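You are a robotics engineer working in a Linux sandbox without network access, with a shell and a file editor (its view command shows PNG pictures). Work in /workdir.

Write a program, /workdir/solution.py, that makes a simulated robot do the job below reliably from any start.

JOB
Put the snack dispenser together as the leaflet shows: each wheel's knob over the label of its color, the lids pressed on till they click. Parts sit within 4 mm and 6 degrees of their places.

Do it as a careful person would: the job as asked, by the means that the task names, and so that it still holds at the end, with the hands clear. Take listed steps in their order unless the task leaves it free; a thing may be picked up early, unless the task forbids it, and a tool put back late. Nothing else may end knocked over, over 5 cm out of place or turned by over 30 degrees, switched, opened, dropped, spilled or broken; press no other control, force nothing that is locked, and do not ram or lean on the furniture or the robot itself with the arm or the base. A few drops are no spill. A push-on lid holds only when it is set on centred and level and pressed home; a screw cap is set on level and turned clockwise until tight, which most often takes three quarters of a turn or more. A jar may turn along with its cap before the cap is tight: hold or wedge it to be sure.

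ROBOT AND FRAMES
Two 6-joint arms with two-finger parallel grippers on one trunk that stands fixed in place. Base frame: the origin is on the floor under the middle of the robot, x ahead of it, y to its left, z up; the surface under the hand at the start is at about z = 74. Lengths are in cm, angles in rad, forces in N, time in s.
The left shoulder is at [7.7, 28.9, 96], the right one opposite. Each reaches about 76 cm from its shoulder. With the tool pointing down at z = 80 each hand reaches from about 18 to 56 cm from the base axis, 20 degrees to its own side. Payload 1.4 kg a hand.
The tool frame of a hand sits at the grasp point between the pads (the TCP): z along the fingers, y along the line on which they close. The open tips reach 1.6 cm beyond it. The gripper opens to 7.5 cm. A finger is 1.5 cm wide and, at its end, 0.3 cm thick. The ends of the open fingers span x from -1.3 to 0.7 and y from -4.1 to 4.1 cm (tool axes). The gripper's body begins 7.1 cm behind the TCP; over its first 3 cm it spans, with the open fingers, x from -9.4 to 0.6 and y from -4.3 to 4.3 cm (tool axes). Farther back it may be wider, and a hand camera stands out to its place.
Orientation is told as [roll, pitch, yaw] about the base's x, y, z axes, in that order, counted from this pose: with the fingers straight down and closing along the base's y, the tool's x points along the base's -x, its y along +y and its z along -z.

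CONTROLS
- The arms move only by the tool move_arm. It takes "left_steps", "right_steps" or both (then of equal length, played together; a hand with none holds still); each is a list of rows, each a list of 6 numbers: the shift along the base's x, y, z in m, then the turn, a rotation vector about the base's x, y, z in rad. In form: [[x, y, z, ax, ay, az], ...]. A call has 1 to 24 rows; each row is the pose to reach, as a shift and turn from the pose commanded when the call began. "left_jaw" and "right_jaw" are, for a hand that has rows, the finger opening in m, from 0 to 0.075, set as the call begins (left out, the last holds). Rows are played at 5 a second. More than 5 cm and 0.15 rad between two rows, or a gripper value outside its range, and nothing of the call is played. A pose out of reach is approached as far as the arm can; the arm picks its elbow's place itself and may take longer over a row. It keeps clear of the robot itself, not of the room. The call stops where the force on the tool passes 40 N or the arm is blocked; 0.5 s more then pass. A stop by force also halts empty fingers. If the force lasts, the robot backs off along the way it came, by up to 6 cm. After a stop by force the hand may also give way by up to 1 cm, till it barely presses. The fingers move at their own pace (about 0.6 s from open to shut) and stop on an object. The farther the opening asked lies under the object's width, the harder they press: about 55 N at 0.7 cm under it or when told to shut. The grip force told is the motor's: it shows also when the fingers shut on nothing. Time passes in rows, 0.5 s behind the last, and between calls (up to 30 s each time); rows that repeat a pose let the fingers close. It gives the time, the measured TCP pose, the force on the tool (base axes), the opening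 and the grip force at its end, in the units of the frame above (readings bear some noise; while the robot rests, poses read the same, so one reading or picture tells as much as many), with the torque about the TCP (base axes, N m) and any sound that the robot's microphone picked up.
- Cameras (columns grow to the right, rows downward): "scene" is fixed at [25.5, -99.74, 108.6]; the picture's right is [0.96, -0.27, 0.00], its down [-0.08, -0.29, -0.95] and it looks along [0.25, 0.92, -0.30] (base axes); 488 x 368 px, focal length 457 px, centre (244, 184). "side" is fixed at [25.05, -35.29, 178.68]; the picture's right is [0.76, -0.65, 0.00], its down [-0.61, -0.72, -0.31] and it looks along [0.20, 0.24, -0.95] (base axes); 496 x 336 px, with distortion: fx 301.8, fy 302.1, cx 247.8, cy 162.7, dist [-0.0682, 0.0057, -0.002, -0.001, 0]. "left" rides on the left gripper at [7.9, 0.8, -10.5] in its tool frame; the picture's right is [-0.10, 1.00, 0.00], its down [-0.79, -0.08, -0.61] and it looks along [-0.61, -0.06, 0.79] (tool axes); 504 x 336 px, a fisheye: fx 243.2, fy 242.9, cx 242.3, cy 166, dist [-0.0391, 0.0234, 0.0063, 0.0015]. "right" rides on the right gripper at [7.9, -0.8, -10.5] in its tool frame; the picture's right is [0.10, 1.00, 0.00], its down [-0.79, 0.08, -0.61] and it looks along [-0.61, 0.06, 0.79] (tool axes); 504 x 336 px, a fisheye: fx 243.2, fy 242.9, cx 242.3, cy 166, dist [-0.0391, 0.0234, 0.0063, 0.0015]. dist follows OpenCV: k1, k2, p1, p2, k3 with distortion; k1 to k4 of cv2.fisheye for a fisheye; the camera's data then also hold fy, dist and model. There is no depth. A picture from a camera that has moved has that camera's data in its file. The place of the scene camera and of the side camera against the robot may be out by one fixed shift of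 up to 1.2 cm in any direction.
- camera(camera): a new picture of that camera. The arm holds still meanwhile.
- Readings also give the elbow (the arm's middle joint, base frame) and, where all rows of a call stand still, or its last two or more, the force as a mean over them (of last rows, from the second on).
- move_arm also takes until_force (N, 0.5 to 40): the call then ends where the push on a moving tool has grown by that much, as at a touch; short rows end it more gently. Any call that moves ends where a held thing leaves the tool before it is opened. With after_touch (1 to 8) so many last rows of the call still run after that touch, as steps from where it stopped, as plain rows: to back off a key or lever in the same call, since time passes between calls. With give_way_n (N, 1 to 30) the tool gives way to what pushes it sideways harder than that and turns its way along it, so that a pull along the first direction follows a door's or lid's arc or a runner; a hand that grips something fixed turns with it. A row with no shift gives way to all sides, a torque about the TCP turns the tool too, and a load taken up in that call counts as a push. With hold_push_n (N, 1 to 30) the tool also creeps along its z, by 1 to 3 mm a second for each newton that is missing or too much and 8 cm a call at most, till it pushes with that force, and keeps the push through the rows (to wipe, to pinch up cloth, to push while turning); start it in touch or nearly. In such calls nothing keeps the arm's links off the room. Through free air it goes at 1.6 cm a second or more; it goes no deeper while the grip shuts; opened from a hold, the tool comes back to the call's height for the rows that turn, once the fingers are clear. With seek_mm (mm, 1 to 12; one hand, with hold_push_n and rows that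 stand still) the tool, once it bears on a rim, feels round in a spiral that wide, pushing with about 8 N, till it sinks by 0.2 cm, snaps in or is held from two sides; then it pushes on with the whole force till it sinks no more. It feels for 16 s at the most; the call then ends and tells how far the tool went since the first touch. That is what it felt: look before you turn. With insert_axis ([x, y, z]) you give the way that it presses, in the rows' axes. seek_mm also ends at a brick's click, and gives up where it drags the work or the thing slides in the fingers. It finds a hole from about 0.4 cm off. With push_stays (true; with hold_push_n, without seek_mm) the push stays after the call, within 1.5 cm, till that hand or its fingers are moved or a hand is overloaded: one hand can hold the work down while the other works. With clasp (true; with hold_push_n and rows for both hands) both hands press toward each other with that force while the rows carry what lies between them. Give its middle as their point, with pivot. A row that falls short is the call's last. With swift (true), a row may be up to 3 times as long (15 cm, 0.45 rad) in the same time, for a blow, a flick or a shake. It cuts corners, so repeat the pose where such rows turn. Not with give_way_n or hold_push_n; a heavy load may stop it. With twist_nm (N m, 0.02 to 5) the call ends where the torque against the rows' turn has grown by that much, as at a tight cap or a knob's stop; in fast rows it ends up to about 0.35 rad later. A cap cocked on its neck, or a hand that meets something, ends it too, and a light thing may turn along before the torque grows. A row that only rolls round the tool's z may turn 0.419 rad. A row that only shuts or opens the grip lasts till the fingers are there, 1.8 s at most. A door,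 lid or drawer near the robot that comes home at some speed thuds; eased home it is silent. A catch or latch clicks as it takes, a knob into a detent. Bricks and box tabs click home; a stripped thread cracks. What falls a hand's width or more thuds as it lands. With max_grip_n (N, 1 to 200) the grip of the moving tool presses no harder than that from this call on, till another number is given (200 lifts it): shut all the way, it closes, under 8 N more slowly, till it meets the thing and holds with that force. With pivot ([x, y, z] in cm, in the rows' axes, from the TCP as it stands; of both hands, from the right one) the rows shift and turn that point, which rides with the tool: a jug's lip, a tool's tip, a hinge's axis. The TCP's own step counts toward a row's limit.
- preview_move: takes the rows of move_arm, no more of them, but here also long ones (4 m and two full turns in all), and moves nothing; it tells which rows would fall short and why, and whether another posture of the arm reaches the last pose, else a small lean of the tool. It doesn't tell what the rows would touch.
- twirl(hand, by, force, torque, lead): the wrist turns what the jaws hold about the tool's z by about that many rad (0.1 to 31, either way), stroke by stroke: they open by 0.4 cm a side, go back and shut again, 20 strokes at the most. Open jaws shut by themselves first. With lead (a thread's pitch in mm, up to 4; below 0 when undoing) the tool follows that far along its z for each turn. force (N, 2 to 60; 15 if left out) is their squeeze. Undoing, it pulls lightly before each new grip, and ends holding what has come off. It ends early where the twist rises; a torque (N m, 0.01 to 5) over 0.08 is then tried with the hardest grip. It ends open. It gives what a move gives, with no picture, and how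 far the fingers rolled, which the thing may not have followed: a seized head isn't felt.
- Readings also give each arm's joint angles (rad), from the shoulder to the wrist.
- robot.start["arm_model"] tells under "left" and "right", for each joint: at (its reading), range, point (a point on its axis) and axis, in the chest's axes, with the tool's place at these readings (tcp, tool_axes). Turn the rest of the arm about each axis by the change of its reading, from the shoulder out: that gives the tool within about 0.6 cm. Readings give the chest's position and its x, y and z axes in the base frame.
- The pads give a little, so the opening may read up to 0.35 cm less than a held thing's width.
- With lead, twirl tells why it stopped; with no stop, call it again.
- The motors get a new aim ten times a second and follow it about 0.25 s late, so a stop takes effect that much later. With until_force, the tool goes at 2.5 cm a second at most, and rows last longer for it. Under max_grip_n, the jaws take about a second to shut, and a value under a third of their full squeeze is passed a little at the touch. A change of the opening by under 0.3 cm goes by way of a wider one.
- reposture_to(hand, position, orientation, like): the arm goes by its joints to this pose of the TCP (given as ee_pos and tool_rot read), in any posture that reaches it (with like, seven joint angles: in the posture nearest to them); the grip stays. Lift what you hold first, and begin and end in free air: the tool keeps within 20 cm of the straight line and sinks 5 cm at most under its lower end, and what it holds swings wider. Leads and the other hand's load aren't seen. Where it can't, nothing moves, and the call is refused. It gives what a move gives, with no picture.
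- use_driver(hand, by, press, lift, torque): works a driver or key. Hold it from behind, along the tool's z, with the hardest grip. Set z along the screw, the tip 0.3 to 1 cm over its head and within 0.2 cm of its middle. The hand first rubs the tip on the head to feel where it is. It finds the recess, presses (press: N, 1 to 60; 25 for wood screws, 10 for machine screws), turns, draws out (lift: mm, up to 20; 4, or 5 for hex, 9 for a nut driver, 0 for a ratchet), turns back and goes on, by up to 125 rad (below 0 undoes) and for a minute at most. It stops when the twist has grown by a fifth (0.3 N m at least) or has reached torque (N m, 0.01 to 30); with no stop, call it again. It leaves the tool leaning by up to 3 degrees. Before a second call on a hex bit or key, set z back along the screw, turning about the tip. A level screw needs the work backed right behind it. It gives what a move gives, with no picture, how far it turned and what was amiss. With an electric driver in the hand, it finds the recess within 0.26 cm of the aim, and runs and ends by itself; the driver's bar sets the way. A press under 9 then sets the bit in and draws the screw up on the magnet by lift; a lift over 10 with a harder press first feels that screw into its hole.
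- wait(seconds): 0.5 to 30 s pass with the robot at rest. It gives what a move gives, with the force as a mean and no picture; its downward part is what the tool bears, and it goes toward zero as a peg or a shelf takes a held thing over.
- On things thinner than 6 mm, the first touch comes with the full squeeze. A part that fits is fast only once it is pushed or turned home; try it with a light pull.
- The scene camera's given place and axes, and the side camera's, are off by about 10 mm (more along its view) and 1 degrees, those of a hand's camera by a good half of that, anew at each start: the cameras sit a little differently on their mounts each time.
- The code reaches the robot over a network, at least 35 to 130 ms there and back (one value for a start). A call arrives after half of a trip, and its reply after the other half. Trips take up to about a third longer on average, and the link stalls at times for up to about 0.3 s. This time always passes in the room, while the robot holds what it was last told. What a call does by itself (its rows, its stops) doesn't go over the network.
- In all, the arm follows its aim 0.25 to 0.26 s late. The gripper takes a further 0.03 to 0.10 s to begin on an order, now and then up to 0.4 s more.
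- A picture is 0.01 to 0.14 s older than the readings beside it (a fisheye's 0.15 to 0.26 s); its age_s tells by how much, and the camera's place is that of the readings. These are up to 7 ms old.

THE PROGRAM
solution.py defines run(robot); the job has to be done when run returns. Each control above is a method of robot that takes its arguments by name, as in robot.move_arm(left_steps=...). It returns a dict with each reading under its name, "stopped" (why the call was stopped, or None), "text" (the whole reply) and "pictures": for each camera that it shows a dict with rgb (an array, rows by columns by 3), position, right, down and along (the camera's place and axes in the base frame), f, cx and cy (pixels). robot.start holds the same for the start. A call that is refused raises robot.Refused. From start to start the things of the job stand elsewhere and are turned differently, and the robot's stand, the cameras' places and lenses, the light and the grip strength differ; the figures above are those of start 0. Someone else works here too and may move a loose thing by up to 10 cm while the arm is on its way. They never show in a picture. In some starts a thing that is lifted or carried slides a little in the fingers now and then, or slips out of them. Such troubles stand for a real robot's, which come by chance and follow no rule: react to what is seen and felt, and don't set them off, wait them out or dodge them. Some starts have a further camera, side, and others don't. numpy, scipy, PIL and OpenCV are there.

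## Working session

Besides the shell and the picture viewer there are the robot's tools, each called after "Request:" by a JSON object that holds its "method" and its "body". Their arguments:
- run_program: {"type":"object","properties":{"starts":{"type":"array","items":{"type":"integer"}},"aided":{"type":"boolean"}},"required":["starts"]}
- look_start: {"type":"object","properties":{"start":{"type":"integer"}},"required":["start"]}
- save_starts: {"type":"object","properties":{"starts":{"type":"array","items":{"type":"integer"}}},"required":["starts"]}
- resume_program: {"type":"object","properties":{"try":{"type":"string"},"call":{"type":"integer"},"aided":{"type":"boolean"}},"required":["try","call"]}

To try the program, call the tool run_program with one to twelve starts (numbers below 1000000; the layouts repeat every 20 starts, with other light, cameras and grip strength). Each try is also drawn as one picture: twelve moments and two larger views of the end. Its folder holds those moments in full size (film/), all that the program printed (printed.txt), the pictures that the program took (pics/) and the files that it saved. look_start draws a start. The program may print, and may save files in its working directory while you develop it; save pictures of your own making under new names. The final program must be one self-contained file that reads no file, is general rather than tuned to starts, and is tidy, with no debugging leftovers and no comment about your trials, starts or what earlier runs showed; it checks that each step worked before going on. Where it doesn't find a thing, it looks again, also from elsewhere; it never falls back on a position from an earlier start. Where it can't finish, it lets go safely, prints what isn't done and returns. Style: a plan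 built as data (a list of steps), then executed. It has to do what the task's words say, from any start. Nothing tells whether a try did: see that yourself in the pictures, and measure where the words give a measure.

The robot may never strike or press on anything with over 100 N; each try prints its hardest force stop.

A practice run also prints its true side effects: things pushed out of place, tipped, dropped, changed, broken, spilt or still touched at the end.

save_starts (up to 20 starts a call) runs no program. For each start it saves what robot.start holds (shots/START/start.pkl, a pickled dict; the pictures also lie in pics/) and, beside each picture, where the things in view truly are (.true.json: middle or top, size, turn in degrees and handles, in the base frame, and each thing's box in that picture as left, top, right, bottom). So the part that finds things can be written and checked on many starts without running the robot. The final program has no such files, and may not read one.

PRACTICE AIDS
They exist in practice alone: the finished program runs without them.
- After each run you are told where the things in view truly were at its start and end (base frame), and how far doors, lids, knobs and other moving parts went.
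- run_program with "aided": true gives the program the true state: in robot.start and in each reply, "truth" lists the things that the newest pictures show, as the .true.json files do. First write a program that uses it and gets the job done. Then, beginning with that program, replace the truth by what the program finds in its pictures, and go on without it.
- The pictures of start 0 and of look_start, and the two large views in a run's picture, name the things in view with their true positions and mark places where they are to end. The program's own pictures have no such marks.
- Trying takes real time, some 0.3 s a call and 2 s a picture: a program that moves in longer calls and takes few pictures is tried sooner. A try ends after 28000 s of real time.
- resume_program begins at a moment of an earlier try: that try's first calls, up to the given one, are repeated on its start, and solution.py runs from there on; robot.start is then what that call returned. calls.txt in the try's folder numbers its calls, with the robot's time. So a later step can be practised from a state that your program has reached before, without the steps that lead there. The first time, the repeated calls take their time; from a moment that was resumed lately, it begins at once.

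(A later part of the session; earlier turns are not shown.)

```bash
cd /workdir/dev; cat src/3_*.py src/4_*.py
```

```text
# -------------------------------------------------------------------- vision

Edges = namedtuple('Edges', 'points pixels normals slopes lit weights')
Fit = namedtuple('Fit', 'step info pull support count')
BEARINGS = unit(np.array([v for v in product((-3, -1, 1, 3), repeat=3) if norm(v) > 2], float))


def camera_pose(picture):
    axes = np.array([picture['right'], picture['down'], picture['along']]).T
    return pose(Rotation.from_matrix(axes).as_matrix(), picture['position'])


def hidden(points, eye, bodies):
    """Which points the solids of the (shape, pose) pairs hide from the eye."""
    out = np.zeros(len(points), bool)
    for shape, T in bodies:
        if len(shape.planes) and len(points):
            local = place(inv(T), points)
            depth = -(shape.planes[..., :3] @ local.T + shape.planes[..., 3:] + 0.03)
            rate = shape.planes[..., :3] @ (place(inv(T), [eye]) - local).T + 1e-12
            t = depth / rate
            out |= (np.where(rate < 0, t, 0).max(1) < np.where(rate > 0, t, 1).min(1).clip(max=1)).any(0)
    return out


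def facing(shape, T, eye):
    """The shape's edge points and their ways as an eye sees them, and which it does not see end-on."""
    points, ways = place(T, shape.points), shape.ways @ T[:3, :3].T
    across = np.cross(ways, unit(points - eye))
    return points + unit(across) * shape.radius[:, None], ways, norm(across) > 0.3


@lru_cache
def probes(shape):
    """For each of the bearings: some edge points seen from there, then as many a little farther along."""
    out = []
    for eye in 40 * BEARINGS:
        points, ways, seen = facing(shape, pose(), eye)
        seen = np.flatnonzero(seen & ~hidden(points, eye, [(shape, pose())]))
        pick = seen[np.linspace(0, len(seen) - 1, 48).astype(int)]
        out.append(np.r_[points[pick], points[pick] + 0.1 * ways[pick]])
    return np.array(out)


def match(offsets, strengths, expected, sigma):
    """The likely offset of each edge point, and how sure that is."""
    p = strengths * np.exp(-0.5 * ((offsets - expected[:, None]) / sigma) ** 2)
    total = p.sum(1)
    return (p * offsets).sum(1) / (total + 1e-9), total / (total + 0.15)


def likeness(tones, kind):
    """How well tones, taken against the table's, suit a kind of surface. Shade makes all warmer."""
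    tones = tones + 0.12 * np.minimum(tones[:, :1], 0) * [0, 1, 0]
    low, high = np.transpose(TINTS[kind])
    return np.clip(0.5 + np.minimum(tones - low, high - tones) / [0.4, 0.04, 0.05], 0, 1).prod(1)


class View:
    """A fisheye picture and the pose T that its camera is believed to have."""

    def __init__(self, picture):
        self.T = camera_pose(picture)
        self.focal = np.array([picture['f'], picture.get('fy', picture['f'])])
        self.centre = np.array([picture['cx'], picture['cy']])
        self.bend = np.r_[np.array(picture['dist'])[::-1], 1]
        self.rgb = cv2.GaussianBlur(picture['rgb'].astype(np.float32), (0, 0), 0.5)
        self.size = np.array(self.rgb.shape[1::-1])
        light = self.rgb.mean(2)
        level = cv2.GaussianBlur(light, (0, 0), 6)[..., None] + 50
        colours = np.dstack([light, self.rgb[..., 0] - self.rgb[..., 2], 1.5 * (self.rgb[..., 1] - light)])
        self.gx, self.gy = [cv2.Scharr(colours, -1, *order, scale=1 / 32) / level for order in ((1, 0), (0, 1))]

    def pixels(self, points):
        c = (points - self.T[:3, 3]) @ self.T[:3, :3]
        r = np.hypot(c[..., 0], c[..., 1]) + 1e-9
        angle = np.minimum(np.arctan2(r, c[..., 2]), 1.5)
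        return c[..., :2] * (angle * np.polyval(self.bend, angle ** 2) / r)[..., None] * self.focal + self.centre

    def inside(self, pixels):
        return ((pixels > 3) & (pixels < self.size - 4)).all(-1) & (norm(pixels - self.centre) < 262)

    @cached_property
    def tones(self):
        """Lightness, warmth and greenness, as logarithms."""
        r, g, b = np.log(cv2.GaussianBlur(self.rgb, (0, 0), 1.0) + 8).transpose(2, 0, 1)
        return np.dstack([(r + g + b) / 3, r - b, g - (r + b) / 2])

    def sample(self, points, hiders, outlines=()):
        """Which points are in plain view and outside the outlines, and the tones there."""
        covered = np.zeros(self.rgb.shape[:2], np.uint8)
        for outline in map(self.pixels, outlines):
            if self.inside(outline).any():
                cv2.fillConvexPoly(covered, cv2.convexHull(outline.round().astype(np.int32)), 1)
        pixels = self.pixels(points)
        keep = np.flatnonzero(self.inside(pixels))
        columns, rows = pixels[keep].round().astype(int).T
        free = (covered[rows, columns] == 0) & ~hidden(points[keep], self.T[:3, 3], hiders)
        return keep[free], self.tones[rows[free], columns[free]]

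    def edges(self, shape, T, hiders):
        """The shape's edge points in view; slopes are pixels per twist of the shape."""
        eye = self.T[:3, 3]
        points, ways, seen = facing(shape, T, eye)
        keep = np.flatnonzero(seen & self.inside(self.pixels(points)))
        keep = keep[~hidden(points[keep], eye, [(shape, T)] + hiders)]
        points, pixels = points[keep], self.pixels(points[keep])
        moves = np.stack([(self.pixels(points + 0.01 * axis) - pixels) / 0.01 for axis in np.eye(3)], -1)
        along = np.einsum('nij,nj->ni', moves, ways[keep])
        normals = unit(along)[:, ::-1] * [-1, 1]
        lit = np.sign(np.einsum('ni,nij,nj->n', normals, moves, shape.lit[keep] @ T[:3, :3].T))
        slopes = np.concatenate([moves, np.cross((points - T[:3, 3])[:, None], moves)], -1)
        return Edges(points, pixels, normals, slopes, lit, np.minimum(1, norm(along) * Shape.SPACING / 4))

    def peaks(self, edges, reach):
        """Offsets and strengths of the picture's edges along each normal."""
        steps = np.arange(-reach - 0.5, reach + 0.6, 0.5)
        n = edges.normals
        tangents = n[:, ::-1] * [1, -1]
        gx = gy = 0
        for shift in (-1.3, 0, 1.3):
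            at = ((edges.pixels + shift * tangents)[:, None] + steps[:, None] * n[:, None]).astype(np.float32)
            gx = gx + cv2.remap(self.gx, at, None, cv2.INTER_CUBIC) / 3
            gy = gy + cv2.remap(self.gy, at, None, cv2.INTER_CUBIC) / 3
        across, along = [gx * u[:, 0, None, None] + gy * u[:, 1, None, None] for u in (n, tangents)]
        size = norm(across)
        before, here, after = size[:, :-2], size[:, 1:-1], size[:, 2:]
        strengths = ((here > before) & (here >= after)) * here ** 2 / (here ** 2 + 0.015 ** 2)
        strengths *= np.exp(-(norm(along)[:, 1:-1] / (here + 1e-6) / 0.45) ** 2)
        strengths *= np.where(across[:, 1:-1, 0] * edges.lit[:, None] < -0.5 * here, 0.15, 1)
        fine = (before - after) / np.minimum(before - 2 * here + after, -1e-9)
        return steps[1:-1] + 0.25 * np.clip(fine, -1, 1), strengths

    @cached_property
    def edge_maps(self):
        """Edge strength in eight directions, blurred much and little."""
        maps = {2.6: [], 1.2: []}
        for angle in np.arange(8) * np.pi / 8:
            c, s = np.cos(angle), np.sin(angle)
            across, along = ((self.gx * c + self.gy * s) ** 2).sum(2), ((self.gy * c - self.gx * s) ** 2).sum(2)
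            strength = np.maximum(across - 3 * along, 0) / (across + 0.025 ** 2)
            for blur, layers in maps.items():
                layer = cv2.GaussianBlur(strength, (0, 0), blur)
                layers.append(np.pad(layer - cv2.blur(layer, (21, 21)), 1))
        return np.array(list(maps.values()), np.float16)

    def strength(self, level, pixels, normals, mask=None):
        """The mean edge strength for each set of pixels."""
        layers = np.round(np.arctan2(normals[..., 1], normals[..., 0]) / np.pi * 8).astype(int) % 8
        columns, rows = np.moveaxis(np.clip(np.round(pixels) + 1, 0, self.size + 1).astype(int), -1, 0)
        found = self.edge_maps[level, layers, rows, columns].astype(np.float32)
        return (found if mask is None else found * mask[rows, columns]).mean(-1)

    def rate(self, level, shape, poses, mask):
        """How well a shape's edges lie on the picture's, for each of many poses."""
        eyes = np.einsum('nji,nj->ni', poses[:, :3, :3], self.T[:3, 3] - poses[:, :3, 3])
        pixels, ahead = np.split(self.pixels(place(poses, probes(shape)[(eyes @ BEARINGS.T).argmax(1)])), 2, 1)
        return self.strength(level, pixels, (ahead - pixels)[..., ::-1] * [-1, 1], mask)

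    def search(self, edges, spread):
        """The twist, of those that the spread allows, that lays most edge points on edges."""
        pick = slice(None, None, 1 + len(edges.points) // 110)
        pixels, slopes, normals = edges.pixels[pick], edges.slopes[pick], edges.normals[pick]
        values, vectors = np.linalg.eigh(spread)
        root = vectors * np.sqrt(np.maximum(values, 0))
        rng = np.random.default_rng(0)
        best = np.zeros((1, 6))
        for level, scale, tries, keep in ((0, 1.1, 1500, 40), (0, 0.3, 25, 30), (1, 0.15, 30, 15), (1, 0.07, 40, 1)):
            draws = np.vstack([best, np.repeat(best, tries, 0) + scale * rng.normal(size=(len(best) * tries, 6))])
            moved = pixels + np.einsum('nij,kj->kni', slopes, draws @ root.T, optimize=True)
            score = self.strength(level, moved, normals) - 0.001 * (draws ** 2).sum(1)
            best = draws[np.argsort(-score)[:keep]]
        return root @ best[0]

    def fit(self, shape, T, spread, hiders):
        """Fits the shape near T. Gives the twist, and its evidence in information form."""
        edges = self.edges(shape, T, hiders)
        if len(edges.points) < 12:
            return None
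        doubt = np.sqrt(np.einsum('nij,jk,nik->', edges.slopes, spread, edges.slopes) / len(edges.points))
        step = self.search(edges, spread) if doubt > 3 else np.zeros(6)
        for reach, sigmas in ((5, (2.2, 1.9, 1.6, 1.4, 1.2)), (3, (1.1, 1.0, 0.9, 0.8, 0.7, 0.7))):
            edges = self.edges(shape, twist(T, step), hiders)
            if len(edges.points) < 12:
                return None
            offsets, strengths = self.peaks(edges, reach)
            H = np.einsum('ni,nij->nj', edges.normals, edges.slopes)
            offsets = offsets + (H @ step)[:, None]
            for sigma in sigmas:
                found, sure = match(offsets, strengths, H @ step, sigma)
                weighted = H.T * sure * edges.weights / max(sigma, 1.0) ** 2
                info, pull = weighted @ H, weighted @ found
                step = spread @ np.linalg.solve(np.eye(6) + info @ spread, pull)
        return Fit(step, info, pull, np.average(sure, weights=edges.weights), edges.weights.sum())


# --------------------------------------------------------------- world model

def variances(shift, turn):
    """A twist's covariance from its deviations in cm and degrees."""
    return np.diag(np.r_[np.broadcast_to(shift, 3), np.broadcast_to(turn, 3) * DEG] ** 2)


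class Node:
    """A frame whose pose T in its parent is estimated."""
    size = 6
    slope = np.eye(6)

    def __init__(self, parent, T):
        self.parent, self.T = parent, T

    def nudge(self, step):
        self.T = twist(self.T, step)


class Chain(Node):
    """An arm's joints, read with offsets and sagging under the arm's weight."""
    size = 9

    def __init__(self, parent, hand, reading):
        self.parent, self.hand, self.reading = parent, hand, reading
        self.errors = np.r_[np.zeros(6), 0.1 * DEG, 0.1 * DEG, 0.9 * DEG]

    def offsets(self, q, errors):
        sag = errors[..., 6:] * sag_torques(q)
        return errors[..., :6] + sag @ np.eye(6)[1:4]

    def bent(self, q, errors):
        return shifted(forward(self.hand, q + self.offsets(q, errors)), -shoulder(self.hand))

    @property
    def T(self):
        return self.bent(inverse(self.hand, self.reading), self.errors)

    @property
    def slope(self):
        here = self.T
        near = self.bent(inverse(self.hand, self.reading), self.errors + 1e-5 * np.eye(9))
        return np.array([gap(T, here) for T in near]).T / 1e-5

    def nudge(self, step):
        self.errors = self.errors + step


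class Thing(Node):
    """A part. Its parent is None on the table, the tool in a hand, or the foot once it is fitted."""

    def __init__(self, kind, T):
        super().__init__(None, T)
        self.kind, self.shape = kind, SHAPES[kind]
        self.side = self.home = self.grasp = None
        self.gone = False


Arm = namedtuple('Arm', 'base chain tool camera')


class World:
    SLACK = variances(0.07, 0.15)
    NUDGED = variances((0.25, 0.25, 0.01), (0.1, 0.1, 2.5))
    IN_HAND = variances((0.2, 0.05, 0.2), (1, 3, 1))
    SEATED = variances(0.06, 1)

    def __init__(self, start):
        self.nodes, self.things, self.arms, self.widths = [], [], {}, {}
        self.P = np.zeros((0, 0))
        self.table, self.greys, self.lost = None, {}, []
        for hand in SIDE:
            reading = read_pose(start, hand)
            base = self.add(Node(None, pose(p=shoulder(hand))), variances(0.7, 1.0))
            chain = self.add(Chain(base, hand, reading), np.diag(np.r_[[2.3] * 6, 0.05, 0.07, 0.5] * DEG) ** 2)
            tool = self.add(Node(chain, np.eye(4)), self.SLACK)
            mount = inv(reading) @ camera_pose(start['pictures'][hand])
            self.arms[hand] = Arm(base, chain, tool, self.add(Node(tool, mount), variances(0.45, 0.4)))
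            self.widths[hand] = start[hand + '_width']

    def add(self, node, spread):
        node.span = slice(len(self.P), len(self.P) + node.size)
        self.nodes.append(node)
        self.P = block_diag(self.P, spread)
        return node

    def put(self, kind, T, spread):
        self.things.append(self.add(Thing(kind, T), spread))
        return self.things[-1]

    def forget(self, thing):
        """Drops a thing, and what is fitted to it, from the model. The place is noted for the search."""
        self.lost.append(np.r_[self.where(thing)[:2, 3], TABLE])
        self.things = [other for other in self.things if thing not in (other, other.parent)]

    def all(self, kind):
        return [thing for thing in self.things if thing.kind == kind]

    def missing(self):
        return [kind for kind, count in PARTS.items() if len(self.all(kind)) < count and kind not in FIXTURES]

    def inland(self, points):
        """How far points lie inside the table's outline."""
        return -(points[..., :2] @ self.table[:, :2].T + self.table[:, 2]).max(-1)

    def loosen(self, node, spread):
        self.P[node.span, node.span] += spread

    def may_turn(self, node, point, degrees):
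        """Allows for a turn about the upright through a point."""
        step = both_ways(self.where(node.parent)).T @ lever(self.where(node)[:3, 3] - point)[:, 5] * degrees * DEG
        self.loosen(node, np.outer(step, step))

    def reset(self, node, parent, T, spread):
        """Gives the node a pose that owes nothing to earlier pictures."""
        node.parent, node.T = parent, T
        self.P[node.span] = self.P[:, node.span] = 0
        self.loosen(node, spread)

    def locate(self, node):
        """The node's pose in the room, and its twist per change of the state."""
        if node is None:
            return np.eye(4), np.zeros((6, len(self.P)))
        above, J = self.locate(node.parent)
        T = above @ node.T
        J = lever(T[:3, 3] - above[:3, 3]) @ J
        J[:, node.span] += both_ways(above) @ node.slope
        return T, J

    def where(self, node):
        return np.eye(4) if node is None else self.where(node.parent) @ node.T

    def between(self, node, other):
        """The node's pose, and the slope of its twist against the other node."""
        (T, J), (base, K) = self.locate(node), self.locate(other)
        return T, J - lever(T[:3, 3] - base[:3, 3]) @ K

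    def hand_over(self, node, parent):
        """Changes the node's parent and keeps what is known of its pose."""
        T, J = self.between(node, parent)
        above = self.where(parent)
        change = np.eye(len(self.P))
        change[node.span] = both_ways(above).T @ J
        self.P = change @ self.P @ change.T
        node.parent, node.T = parent, inv(above) @ T

    def update(self, A, info, pull):
        """Takes in evidence about the twist A @ state."""
        gain = self.P @ A.T @ np.linalg.inv(np.eye(len(A)) + info @ A @ self.P @ A.T)
        step = gain @ pull
        self.P = self.P - gain @ info @ A @ self.P
        self.P = (self.P + self.P.T) / 2
        for node in self.nodes:
            node.nudge(step[node.span])

    def read(self, reply):
        """Takes new readings. The farther an arm went, the less its slack is the same."""
        for hand, arm in self.arms.items():
            reading = read_pose(reply, hand)
            moved = gap(reading, arm.chain.reading)
            same = np.exp(-norm(moved[:3]) / 12 - norm(moved[3:]) / 0.6 - 0.01)
            arm.chain.reading, self.widths[hand] = reading, reply[hand + '_width']
            arm.tool.T = twist(np.eye(4), same * gap(arm.tool.T, np.eye(4)))
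            self.P[arm.tool.span] *= same
            self.P[:, arm.tool.span] *= same
            self.loosen(arm.tool, (1 - same ** 2) * self.SLACK)

    def tool(self, hand):
        return self.where(self.arms[hand].tool)

    def tool_at(self, hand, q):
        """Where the tool truly is when the joints read q."""
        arm = self.arms[hand]
        return arm.base.T @ arm.chain.bent(q, arm.chain.errors) @ arm.tool.T

    def joints(self, hand, T):
        """What the joints read when the tool truly is at T."""
        arm = self.arms[hand]
        q = true = inverse(hand, shifted(inv(arm.base.T) @ T @ inv(arm.tool.T), shoulder(hand)))
        for _ in range(3):
            q = true - arm.chain.offsets(q, arm.chain.errors)
        return np.where(true[..., 2:3] > 0.1 - KINK, q, JOINT_LOW)

    def held(self, hand):
        return next((thing for thing in self.things if thing.parent is self.arms[hand].tool), None)

    def hands(self):
        return [(hand_solid(round(self.widths[hand], 1)), self.tool(hand)) for hand in SIDE]

    def hiders(self, but=None):
        return self.hands() + [(thing.shape, self.where(thing)) for thing in self.things if thing is not but]

    def see_fingers(self, hand, view):
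        arm = self.arms[hand]
        if self.widths[hand] > 1.8 and not self.held(hand):
            view.T = self.where(arm.camera)
            T, A = self.between(arm.tool, arm.camera)
            fit = view.fit(finger_outline(round(self.widths[hand], 2)), T, A @ self.P @ A.T, [])
            if fit and fit.support > 0.55:
                self.update(A, fit.info, fit.pull)

    def see(self, hand, view, thing, slips):
        """Fits one thing and updates the state. A slip is a spread by which it may have moved unseen."""
        camera = self.arms[hand].camera
        view.T = self.where(camera)
        T, A = self.between(thing, camera)
        known, axes, hiders = A @ self.P @ A.T, A[:, thing.span], self.hiders(thing)
        fit = None
        for slip in slips:
            loose = known + axes @ slip @ axes.T
            fit = view.fit(thing.shape, T, loose, hiders)
            if fit is None or fit.count < 10:
                return None
            if margin(thing, fit) > 0:
                if likelihood(loose, fit) > likelihood(known, fit) + 3:
                    self.loosen(thing, slip)
                self.update(A, fit.info, fit.pull)
                break
        return fit


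def both_ways(T):
    return np.kron(np.eye(2), T[:3, :3])


def likelihood(spread, fit):
    M = np.eye(6) + fit.info @ spread
    return 0.5 * fit.pull @ spread @ np.linalg.solve(M, fit.pull) - 0.5 * np.linalg.slogdet(M)[1]


def margin(thing, fit):
    """By how much more of a thing's edges were found than chance would give. Long straight edges match easily."""
    return fit.support - (0.47 if thing.kind in ('foot', 'bridge', 'block') else 0.36) - 0.9 / np.sqrt(fit.count)
```

```bash
cd /workdir/dev; cat src/5_*.py
```

```text
# -------------------------------------------------------------------- grasps

Grasp = namedtuple('Grasp', 'T width opening cost')


class Obstacles:
    """Boxes, from (boxes, pose) pairs."""

    def __init__(self, bodies):
        self.boxes = [(T[:3, :3], T[:3, :3] @ box.mean(1) + T[:3, 3], (box[:, 1] - box[:, 0]) / 2)
                      for boxes, T in bodies for box in np.asarray(boxes, float)]

    def clearance(self, centres, radii, most=4.0):
        """The least gap, up to `most`, for each set of balls."""
        gaps = np.full(centres.shape[:2], float(most))
        radii = np.broadcast_to(radii, gaps.shape)
        x, y, z = np.ascontiguousarray(centres.transpose(2, 0, 1))
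        for R, middle, half in self.boxes:
            reach = abs(R) @ half + most
            near = np.nonzero((z - radii < middle[2] + reach[2]) & (abs(x - middle[0]) - radii < reach[0])
                              & (abs(y - middle[1]) - radii < reach[1]))
            out = abs((centres[near] - middle) @ R) - half
            distance = norm(np.maximum(out, 0)) + np.minimum(out.max(-1), 0)
            gaps[near] = np.minimum(gaps[near], distance - radii[near])
        return gaps.min(1)


def way_out(T, distance):
    """Tool poses drawn back from a grasp, a little steeper than along the fingers."""
    return shifted(T, distance * unit(0.3 * UP - T[..., :3, 2]))


def grasp(point, heading, tilt, width, floor=0.0, cost=0.0, margin=1.6, roll=0):
    """The tool's pose on a part, drawn back until the open fingertips are above `floor`."""
    opening = min(7.5, width + margin)
    T = pose(ry(roll * DEG)) @ tool_pose(point, heading * DEG, tilt * DEG)
    tips = place(T, list(product((-0.7, 0.7), both(opening / 2 + 0.3), (1.6,))))
    T = shifted(T, T[:3, 2] * max(0, floor - tips[:, 2].min()) / T[2, 2])
    return Grasp(T, width, opening, cost + ((tilt - 15) / 45) ** 2 + (roll / 30) ** 2)


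def clear_of(kind, grasps):
    """The grasps in which the open hand keeps off the part itself."""
    part = Obstacles([(SHAPES[kind].boxes, pose())])

    def clearance(g):
        balls = hand_balls(round(g.opening, 1))
        tools = np.array([way_out(g.T, distance) for distance in (0, 1.2, 2.5)])
        return part.clearance(place(tools, balls[:, :3]), balls[:, 3]).min()
    return [g for g in grasps if clearance(g) > 0.1]


def fallen_grasps(kind, rest, points, width, cost, tilts=range(-15, 61, 15)):
    """From above, across a part that lies in one of its rests. The points are given as it lies."""
    grasps = [grasp(point, heading, tilt, width, 0.35, cost + k / 2)
              for (k, point), heading, tilt in product(enumerate(points), (0, 180), tilts)]
    return clear_of(kind, [g._replace(T=inv(RESTS[kind][rest]) @ g.T) for g in grasps])


def wheel_grasps(kind, paddles, span):
    """By the knob; or, only to bring it nearer, across the paddles or by one of them."""
    floor = 0.3 - RESTS[kind][0][2, 3]
    knob, others = [], []
    for heading, tilt in product((-90, 90), (-30, -20, -10, 0, 15, 30, 37, 44)):
        ahead = tool_pose((0, 0, 0), heading * DEG, tilt * DEG)[:3, 2]
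        point = (0, -3.35 if heading > 0 else -3.15, 0) - 0.8 * ahead
        knob += [grasp(point, heading, tilt, 2.5, floor, 0, 1.2, roll) for roll in (-25, -12, 0, 12, 25)]
    for heading, tilt in product((-90, 90), (0, 15, 30, 45)):
        ahead = tool_pose((0, 0, 0), heading * DEG, tilt * DEG)[:3, 2]
        others.append(grasp((0, 0.9, 0.3), heading, tilt, span, floor, 3))
        others += [grasp((0, 0.9, 1.15) - 1.6 * ahead, heading, tilt, 0.2, floor, 4, 1.2, roll)
                   for roll in both(180 / paddles)]
    return clear_of(kind, knob) + others


def canister_grasps():
    """Across the canister or by one of its end walls; if it lies, also by the spout."""
    across = [grasp(rz(heading * DEG) @ [-2.0 * np.sign(tilt) * (abs(tilt) > 50), 0, 9], heading, tilt, 5.86)
              for heading in (0, 180) for tilt in range(-70, 81, 10)]
    wall = [grasp(rz(heading * DEG) @ [0.5 * (tilt > 50), side * 4.07, 10.4 + 0.5 * (tilt > 50)],
                  heading, tilt, 0.3, cost=2, margin=2)
            for heading, tilt, side in product((90, 270), (0, 15, 30, 45, 55, 62, 69), (-1, 1))]
    mouth = [grasp(rz(heading * DEG) @ [1.2, side * 4.07, 11.1], heading, tilt, 0.3, cost=2, margin=2)
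             for heading, tilt, side in product((90, 270), (-25, -35, -45, -55), (-1, 1))]
    return (clear_of('canister', across + wall + mouth) + fallen_grasps('canister', 1, [(1, 0, 7), (-2, 0, 7)], 5.84, 2)
            + fallen_grasps('canister', 2, [(-6.3, 0, 4.4), (-6.7, 0, 4.4)], 4.9, 6, (40, 50, 60)))


def leg_grasps():
    standing = [grasp((0, 0, 7), heading, tilt, 2.0, margin=2) for heading, tilt in product(AROUND, range(10, 51, 10))]
    return standing + fallen_grasps('leg', 1, [(x, 0, 1.2) for x in (1.3, -0.2, 2.8, -1.7, -3.2)], 2.0, 1)


def chute_grasps():
    standing = [grasp((0, 0, 7.2), heading, tilt, 5.6 if heading % 180 else 5.2, cost=0 if heading % 180 else 0.5)
                for heading, tilt in product((0, 90, 180, 270), range(-60, 81, 10))]
    points = [(1.5, 0, 4), (-1, 0, 4)]
    return clear_of('chute', standing) + fallen_grasps('chute', 1, points, 5.2, 2) + fallen_grasps('chute', 2, points, 5.6, 2)


def bridge_grasps():
    """Across the middle; or, only to bring it clear, nearer an end or by a rail."""
    middle = [grasp((0, 0, 1.2), heading, tilt, 5.6, 0.3) for heading, tilt in product((0, 180), range(-20, 41, 10))]
    holds = [((x, 0, 1.2), 5.6) for x in (-8, -4, 4, 8)]
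    holds += [((x, y, 1.2), 0.95) for x, y in product(both(CHUTE_X), both(2.33))]
    others = [grasp(point, heading, tilt, width, 0.3, 3 + abs(point[0]))
              for (point, width), heading, tilt in product(holds, (0, 180), (-15, 0, 15, 30))]
    return clear_of('bridge', middle) + others


AROUND = range(0, 360, 15)
GRASPS = {
    'foot': clear_of('foot', [grasp((x, 0, 3.3), heading, tilt, 3.1, 2.1)
                              for x, heading, tilt in product(both(SOCKET_X), AROUND, (0, 15, 30, 45))]),
    'leg': leg_grasps(),
    'bridge': bridge_grasps(),
    'chute': chute_grasps(),
    'canister': canister_grasps(),
    'lid': [grasp((0, 0, 2.4), heading, tilt, 2.1, 1.25) for heading, tilt in product(AROUND, (0, 10, 20, 30, 40))],
    'orange': wheel_grasps('orange', 4, 3.2),
    'green': wheel_grasps('green', 6, 4.2),
}

# Where the parts go in the foot's frame, how deep they go into what, and the turns that look the same.
Seat = namedtuple('Seat', 'x y z depth into turns')
HALF_TURN = [pose(), pose(rz(np.pi))]
WHEEL_SEAT = Seat(CHUTE_X, -0.87, 14.5, 5.7, 'chute', [pose()])
SEATS = {'leg': Seat(SOCKET_X, 0, 1.6, 2.2, 'foot', [pose(rz(a * DEG)) for a in AROUND]),
         'bridge': Seat(0, 0, 10.1, 2.0, 'leg', HALF_TURN),
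         'chute': Seat(CHUTE_X, 0, 9.3, 2.4, 'bridge', HALF_TURN),
         'orange': WHEEL_SEAT, 'green': WHEEL_SEAT,
         'canister': Seat(CHUTE_X, 0, 16.85, 1.25, 'chute', HALF_TURN),
         'lid': Seat(CHUTE_X, 0, 27.45, 0.65, 'canister', HALF_TURN)}
HOVER, LIFT, BACK_OFF = 1.8, 3.5, 5.0


def swing(end, turn, run):
    """A drag of the foot by one socket. Its far end only follows, so the grip need not turn it."""
    far = np.array([-13.0 * end, 0, 0])
    path = [pose(rz(t * turn), far + t * run * np.sinc(t * turn / 2 / np.pi) * rz(t * turn / 2)[:, 0]) @ pose(p=-far)
            for t in np.linspace(0, 1, 9)]
    return Swing(end, np.array(path), 0.5 + abs(run) / 30 + abs(turn) / 3)


Swing = namedtuple('Swing', 'end path cost')
SWINGS = [swing(end, turn * DEG, run) for end, turn, run in product((-1, 1), range(-70, 71, 10), range(-12, 13, 3))
          if turn or run]


def seat_pose(kind, side):
    seat = SEATS[kind]
    return pose(p=(side * seat.x, seat.y, seat.z))


CORNER_FIRST = [(-0.3, 0.5, 9, 0), (-0.3, 0, 9, 0), (-0.3, -0.55, 9, 0), (0.3, -0.6, 9, 0), (0.3, -0.7, 7, 3),
                (0.3, -0.78, 5, -3), (0.3, -0.85, 3, 3), (0.3, -0.9, 1.5, -3), (0.2, -1, 0, 0), (0.1, -1.3, 0, 0),
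                (0, -1.65, 0, 0)]


@lru_cache
def ways_in(kind, side):
    """Lists of poses, in the seat's frame, that lead a part home.

    The canister's spout fits closely: one corner dips in and feels for the chute's corner, then it rocks upright.
    """
    depth = SEATS[kind].depth
    if kind != 'canister':
        heights = np.r_[depth + np.array([0.8, 0.5, 0.2]), np.linspace(depth - 0.35, 0.2, 1 + int(depth + 0.4)), -0.4]
        return np.array([[pose(p=height * UP) for height in heights]])
    ways = []
    for toward in np.array([(side, -1, 0), (side, 1, 0)]):
        corner, hinge = toward * [2.45, 2.23, 0], np.cross(UP, toward)
        ways.append([pose(rz(yaw * DEG) @ rot(hinge * lean * DEG), corner + ahead * toward + (depth + up) * UP)
                     @ pose(p=-corner) for ahead, up, lean, yaw in CORNER_FIRST])
    return np.array(ways)


def on_table(rest, x, y, yaw):
    return pose(rz(yaw), (x, y, TABLE)) @ rest


# ---------------------------------------------------------- room for the arm

STAND = [[(-40, 15), both(45), (0, 90)], [(-40, 7), both(23), (0, 150)],
         [(-40, 14.5), (23, 37), (0, 104)], [(-40, 14.5), (-37, -23), (0, 104)]]
JOINT_REACH = np.array([45, 45, 35, 22, 20, 12])
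LINK_BALLS = np.array([[1, 0, 0, 5], [0.7, 0.3, 0, 4], [0.4, 0.6, 0, 4], [0, 1, 0, 4.5], [0, 0.5, 0.5, 4], [0, 0, 1, 4]])


def arm_balls(hand, q, T, opening):
    balls = hand_balls(round(opening, 1))
    links = LINK_BALLS[:, :3] @ skeleton(hand, q)
    return np.concatenate([place(T, balls[:, :3]), links], -2), np.r_[balls[:, 3], LINK_BALLS[:, 3]]


def strain(q):
    """Grows toward the ends of the joints' ranges, and as the elbow straightens."""
    spare = np.minimum(q - JOINT_LOW, JOINT_HIGH - q).min(-1)
    bend = q[..., 2] + KINK
    return np.where((spare > 0.05) & (bend > 0.25), 0.01 / spare.clip(0.05) ** 2 + 0.1 / bend.clip(0.25) ** 3, np.inf)


class Planner:
    def __init__(self, world):
        self.world = world
        self.rng = np.random.default_rng(0)
        self.failures = Counter()

    def bodies(self, *but):
        return [(thing.shape.boxes, self.world.where(thing)) for thing in self.world.things if thing not in but]

    def costs(self, hand, grasps, T, rise, others, mates=(), only=True):
        """For each grasp, the cost of holding a part at T and `rise` above it, and of coming or going empty.

        The hand may pass close to the part's mates, and keeps farther from the others.
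        """
        cost = np.full(len(grasps), np.inf)
        index = np.flatnonzero(np.broadcast_to(only, len(grasps)))
        if not len(index):
            return cost
        tools = T @ np.array([grasps[k].T for k in index])
        stages = np.stack([tools, shifted(tools, rise / 2 * UP), shifted(tools, rise * UP)]
                          + [way_out(tools, share * BACK_OFF) for share in (0.25, 0.6, 1)], 1)
        q = self.world.joints(hand, stages)
        effort = strain(q).max(1)
        openings = np.where(np.isfinite(effort), [grasps[k].opening for k in index], 0)
        for opening in np.unique(openings[openings > 0]):
            k = openings == opening
            centres, radii = arm_balls(hand, q[k], stages[k], opening)
            centres, radii = centres.reshape(k.sum(), -1, 3), np.tile(radii, 6)
            wide = Obstacles(list(others) + [(STAND, pose())]).clearance(centres, radii, 2.5)
            tight = np.minimum(Obstacles(mates).clearance(centres, radii, 1.0), (centres[..., 2] - radii).min(1) - TABLE)
            cost[index[k]] = np.where((wide > 0.25) & (tight > 0.12),
                                      effort[k] + 0.3 / wide.clip(0.25) + 0.3 / wide.clip(0.25) ** 2 + 0.1 / tight.clip(0.12), np.inf)
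        return cost

    def pick_costs(self, hand, thing, T=None, only=True, others=None):
        """The cost of each grasp for lifting a thing, where it is or at T."""
        grasps = GRASPS[thing.kind]
        built = [part for part in self.world.things if part.side is not None or part.kind == 'foot']
        others = self.bodies(thing, *built * (T is None)) if others is None else others
        mates = [(part.shape.boxes, self.world.where(part)) for part in built] if T is None else []
        T = self.world.where(thing) if T is None else T
        return (self.costs(hand, grasps, T, LIFT, others, mates, only)
                + [g.cost / 2 + self.failures[hand, id(g)] for g in grasps])

    def entry_costs(self, hand, kind, side, T, grips):
        """For each of a part's ways into its seat at T, and each grip, the arm's strain."""
        return strain(self.world.joints(hand, T @ ways_in(kind, side)[:, ::3, None] @ grips)).max(1)

    def seat_costs(self, hand, kind, side, F, grasps, others, mates):
        """For each grasp, the least cost of seating a part with the foot at F, and the turn that gives it."""
        seat, T, grips = SEATS[kind], F @ seat_pose(kind, side), np.array([g.T for g in grasps])
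        table = []
        for turn in seat.turns:
            entry = self.entry_costs(hand, kind, side, T, turn @ grips).min(0)
            table.append(entry / 4 + self.costs(hand, grasps, T @ turn, seat.depth + HOVER, others, mates, entry < 4))
        return np.min(table, 0) + [g.cost / 2 for g in grasps], np.argmin(table, 0)

    def spots(self, thing, avoid, count):
        """Free places on the table for a thing, upright or as it lies now."""
        up = self.world.where(thing)[2, :3]
        rests = RESTS[thing.kind]
        rests = [rests[0], max(rests, key=lambda rest: abs(rest[2, :3] @ up))]
        draws = self.rng.uniform([24, -50, -np.pi], [56, 50, np.pi], (20 * count, 3))
        poses = np.array([on_table(rests[k % 3 // 2], *draw) for k, draw in enumerate(draws)])
        skins = place(poses, thing.shape.skin)
        free = (self.world.inland(skins).min(1) > 2.5) & (skins[..., 0] < 62).all(1)
        free[free] = Obstacles(self.bodies(thing) + list(avoid)).clearance(skins[free], 0) > 1.8
        return poses[free][:count]

    def vantage(self, hand, point, across):
        """A tool pose, with room round it, from which the hand's camera sees the point, best across a given line."""
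        world = self.world
        mount = world.arms[hand].camera.T[:3, 3]
        toward = np.arctan2(*(point - shoulder(hand))[1::-1])
        tools, costs = [], []
        for distance, slope, swing, aside in product((26, 32, 38, 45), (15, 30, 45, 60), range(-90, 91, 15),
                                                     (-25, 0, 25)):
            heading = toward + swing * DEG
            T = tool_pose((0, 0, 0), heading + aside * DEG, (72 - slope) * DEG)
            tools.append(shifted(T, point - distance * rz(heading) @ ry(slope * DEG)[:, 0] - T[:3, :3] @ mount))
            costs.append(distance / 8 + abs(slope - 35) / 30 + abs(aside) / 60 + self.rng.uniform(0, 0.5)
                         + 5 * (rz(heading)[:, 0] @ unit(across * [1, 1, 0])) ** 2)
        tools = np.array(tools)
        q = world.joints(hand, tools)
        costs = np.where(np.isfinite(strain(q)), costs + strain(q), np.inf)
        usable = np.flatnonzero(np.isfinite(costs) & (self.risk(hand, tools) == 0))
        usable = usable[self.room(hand, 3.0, 7.0)(q[usable]) > 6] if len(usable) else usable
        if not len(usable):
            return None
        ring = point + np.array(list(product(both(3.5), both(3.5), both(2))))
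        other = [(hand_solid(7.5), world.tool(OTHER[hand]))]
        eyes = place(tools[usable], [mount])
        hiding = np.array([hidden(ring, eye[0], other).mean() for eye in eyes])
        sights = point + unit(eyes - point) * np.arange(6, 20, 1.5)[:, None]
        hiding += 1 - Obstacles(self.bodies()).clearance(sights, 0, 3).clip(0) / 3
        return tools[usable[np.argmin(costs[usable] + 4 * hiding)]]

    def roomy(self, hand, T):
        """The tool pose, or one a little back from it, if the hand has room there."""
        tools = np.array([shifted(T, step) for step in ([0, 0, 0], [-3, 0, 5], [-5, 0, 9])])
        q = self.world.joints(hand, tools)
        gaps = Obstacles(self.bodies()).clearance(*arm_balls(hand, q, tools, 3.0), 5)
        return next(iter(tools[np.isfinite(strain(q)) & (gaps > 4)]), None)

    def room(self, hand, opening, most=4.0):
        """A function that gives the arm's clearance, with what it holds, for rows of joint angles."""
        world, other = self.world, OTHER[hand]
        held = world.held(hand)
        centres, radii = arm_balls(other, world.joints(other, world.tool(other)), world.tool(other), 7.5)
        cubes = [np.c_[c - r, c + r] for c, r in zip(centres, radii) if r > 2] + [world.tool(other)[:3, 3, None] + both(4)]
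        obstacles = Obstacles(self.bodies(held) + [(STAND + cubes, pose())])
        load = place(held.T, held.shape.skin) if held else np.zeros((0, 3))

        def clearance(q):
            tools = world.tool_at(hand, q)
            centres, radii = arm_balls(hand, q, tools, opening)
            centres, radii = np.concatenate([centres, place(tools, load)], 1), np.r_[radii, np.zeros(len(load))]
            return np.minimum(obstacles.clearance(centres, radii, most), (centres[..., 2] - radii).min(1) - TABLE)
        return clearance

    def risk(self, hand, tools):
        """Grows as a load goes high, over things or near the table's edge, or a hand low while parts are missing."""
        world, held = self.world, self.world.held(hand)
        risk = np.maximum(TABLE + 18 - tools[:, 2, 3], 0) * bool(world.missing())
        if held:
            middle = place(tools @ held.T, held.shape.body.mean(0, keepdims=True))[:, 0]
            below = np.vstack([place(world.where(thing), thing.shape.body) for thing in world.things if thing is not held])
            apart = norm(middle[:, None, :2] - below[::3, :2]).min(1) - np.ptp(held.shape.body, axis=0).max() / 2
            risk += (middle[:, 2] - TABLE) / 10 + (12 - world.inland(middle)).clip(0) / 2 + (4 - apart).clip(0, 6) / 3
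        return risk

    def route(self, hand, start, goal, opening):
        """Joint angles from start to goal, one set a row, spaced closer where there is little room."""
        clearance = self.room(hand, opening)
        ends = np.array([start, goal])
        spots, tight = forward(hand, ends)[:, :3, 3], clearance(ends)
        for wanted in (2.5, 1.6, 1.0):
            def free(a, b):
                q = np.linspace(a, b, 2 + int(norm((b - a) * JOINT_REACH) / 1.5))
                away = norm(forward(hand, q)[:, None, :3, 3] - spots)
                needed = (np.minimum(tight - 0.2, 0.7 * tight) + wanted / 20 * away).min(1)
                return (clearance(q) > np.minimum(needed, wanted)).all()
            corners = [start, goal] if free(start, goal) else self.grow(hand, ends, free)
            if corners:
                short = corners[:1]
                while short[-1] is not corners[-1]:
                    later = corners[1 + [corner is short[-1] for corner in corners].index(True):]
                    short.append(next((c for c in later[:0:-1] if free(short[-1], c)), later[0]))
                return self.paced(hand, self.eased(hand, short, free), clearance)
        raise Trouble('no free way for the %s arm' % hand)

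    def grow(self, hand, ends, free):
        """Grows paths from both ends, mostly upward, till two of them can be joined."""
        trees = [[[end]] for end in ends]
        for k in range(500):
            mine, other = trees[k % 2], trees[1 - k % 2]
            path = mine[self.rng.integers(len(mine))]
            step = self.rng.uniform([-1, -0.7, 0], [0.4, 0.7, 1.3]) * self.rng.uniform(2, 14)
            q = path[-1] + (ends[1 - k % 2] - path[-1]) * self.rng.choice([0, 0, 0.2, 0.5])
            q = inverse(hand, shifted(forward(hand, q), step))
            q = np.clip(q, JOINT_LOW + [0.1, 0.1, 0.33, 0.1, 0.1, 0.1], JOINT_HIGH - 0.1)
            if len(path) < 5 and free(path[-1], q):
                mine.append(path + [q])
                for meeting in sorted(other, key=lambda p: norm((p[-1] - q) * JOINT_REACH))[:2]:
                    if free(q, meeting[-1]):
                        return (mine[-1] + meeting[::-1])[::-1 if k % 2 else 1]
        return None

    def eased(self, hand, corners, free):
        """Bends a free path toward less risk."""
        def cost(*path):
            q = np.vstack([np.linspace(a, b, 8) for a, b in zip(path, path[1:])])
            risk = self.risk(hand, self.world.tool_at(hand, q))
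            return norm(np.diff(q, axis=0) * JOINT_REACH) @ (1 + (risk[1:] + risk[:-1]) / 2)

        if not (self.world.held(hand) or self.world.missing()):
            return corners
        path = corners[:1] + [q for a, b in zip(corners, corners[1:]) for q in np.linspace(a, b, 4)[1:]]
        for k in self.rng.integers(1, len(path) - 1, 40 * len(path)):
            before, here, after = path[k - 1:k + 2]
            q = here + ((before + after) / 2 - here) * self.rng.choice([0, 0.3, 0.7])
            q = inverse(hand, shifted(forward(hand, q), self.rng.normal(0, 2, 3)))
            if (np.isfinite(strain(q)) and cost(before, q, after) < cost(before, here, after) - 0.3
                    and free(before, q) and free(q, after)):
                path[k] = q
        return path

    def paced(self, hand, corners, clearance):
        rows = []
        for a, b in zip(corners, corners[1:]):
            q = np.linspace(a, b, 40)
            tools = forward(hand, q)
            steps = np.array([gap(T, before) for T, before in zip(tools[1:], tools)])
            pace = np.clip(clearance(q[1:]), 1, 2.6 if self.world.held(hand) else 4) / 4
            time = np.r_[0, np.cumsum(np.maximum(norm(steps[:, :3]) / 4, norm(steps[:, 3:]) / 0.13) / pace + 1e-6)]
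            marks = np.linspace(0, time[-1], 2 + int(time[-1]))[1:]
            rows += [a + (b - a) * share for share in np.interp(marks, time, np.linspace(0, 1, 40))] + [b]
        return np.array(rows)
```

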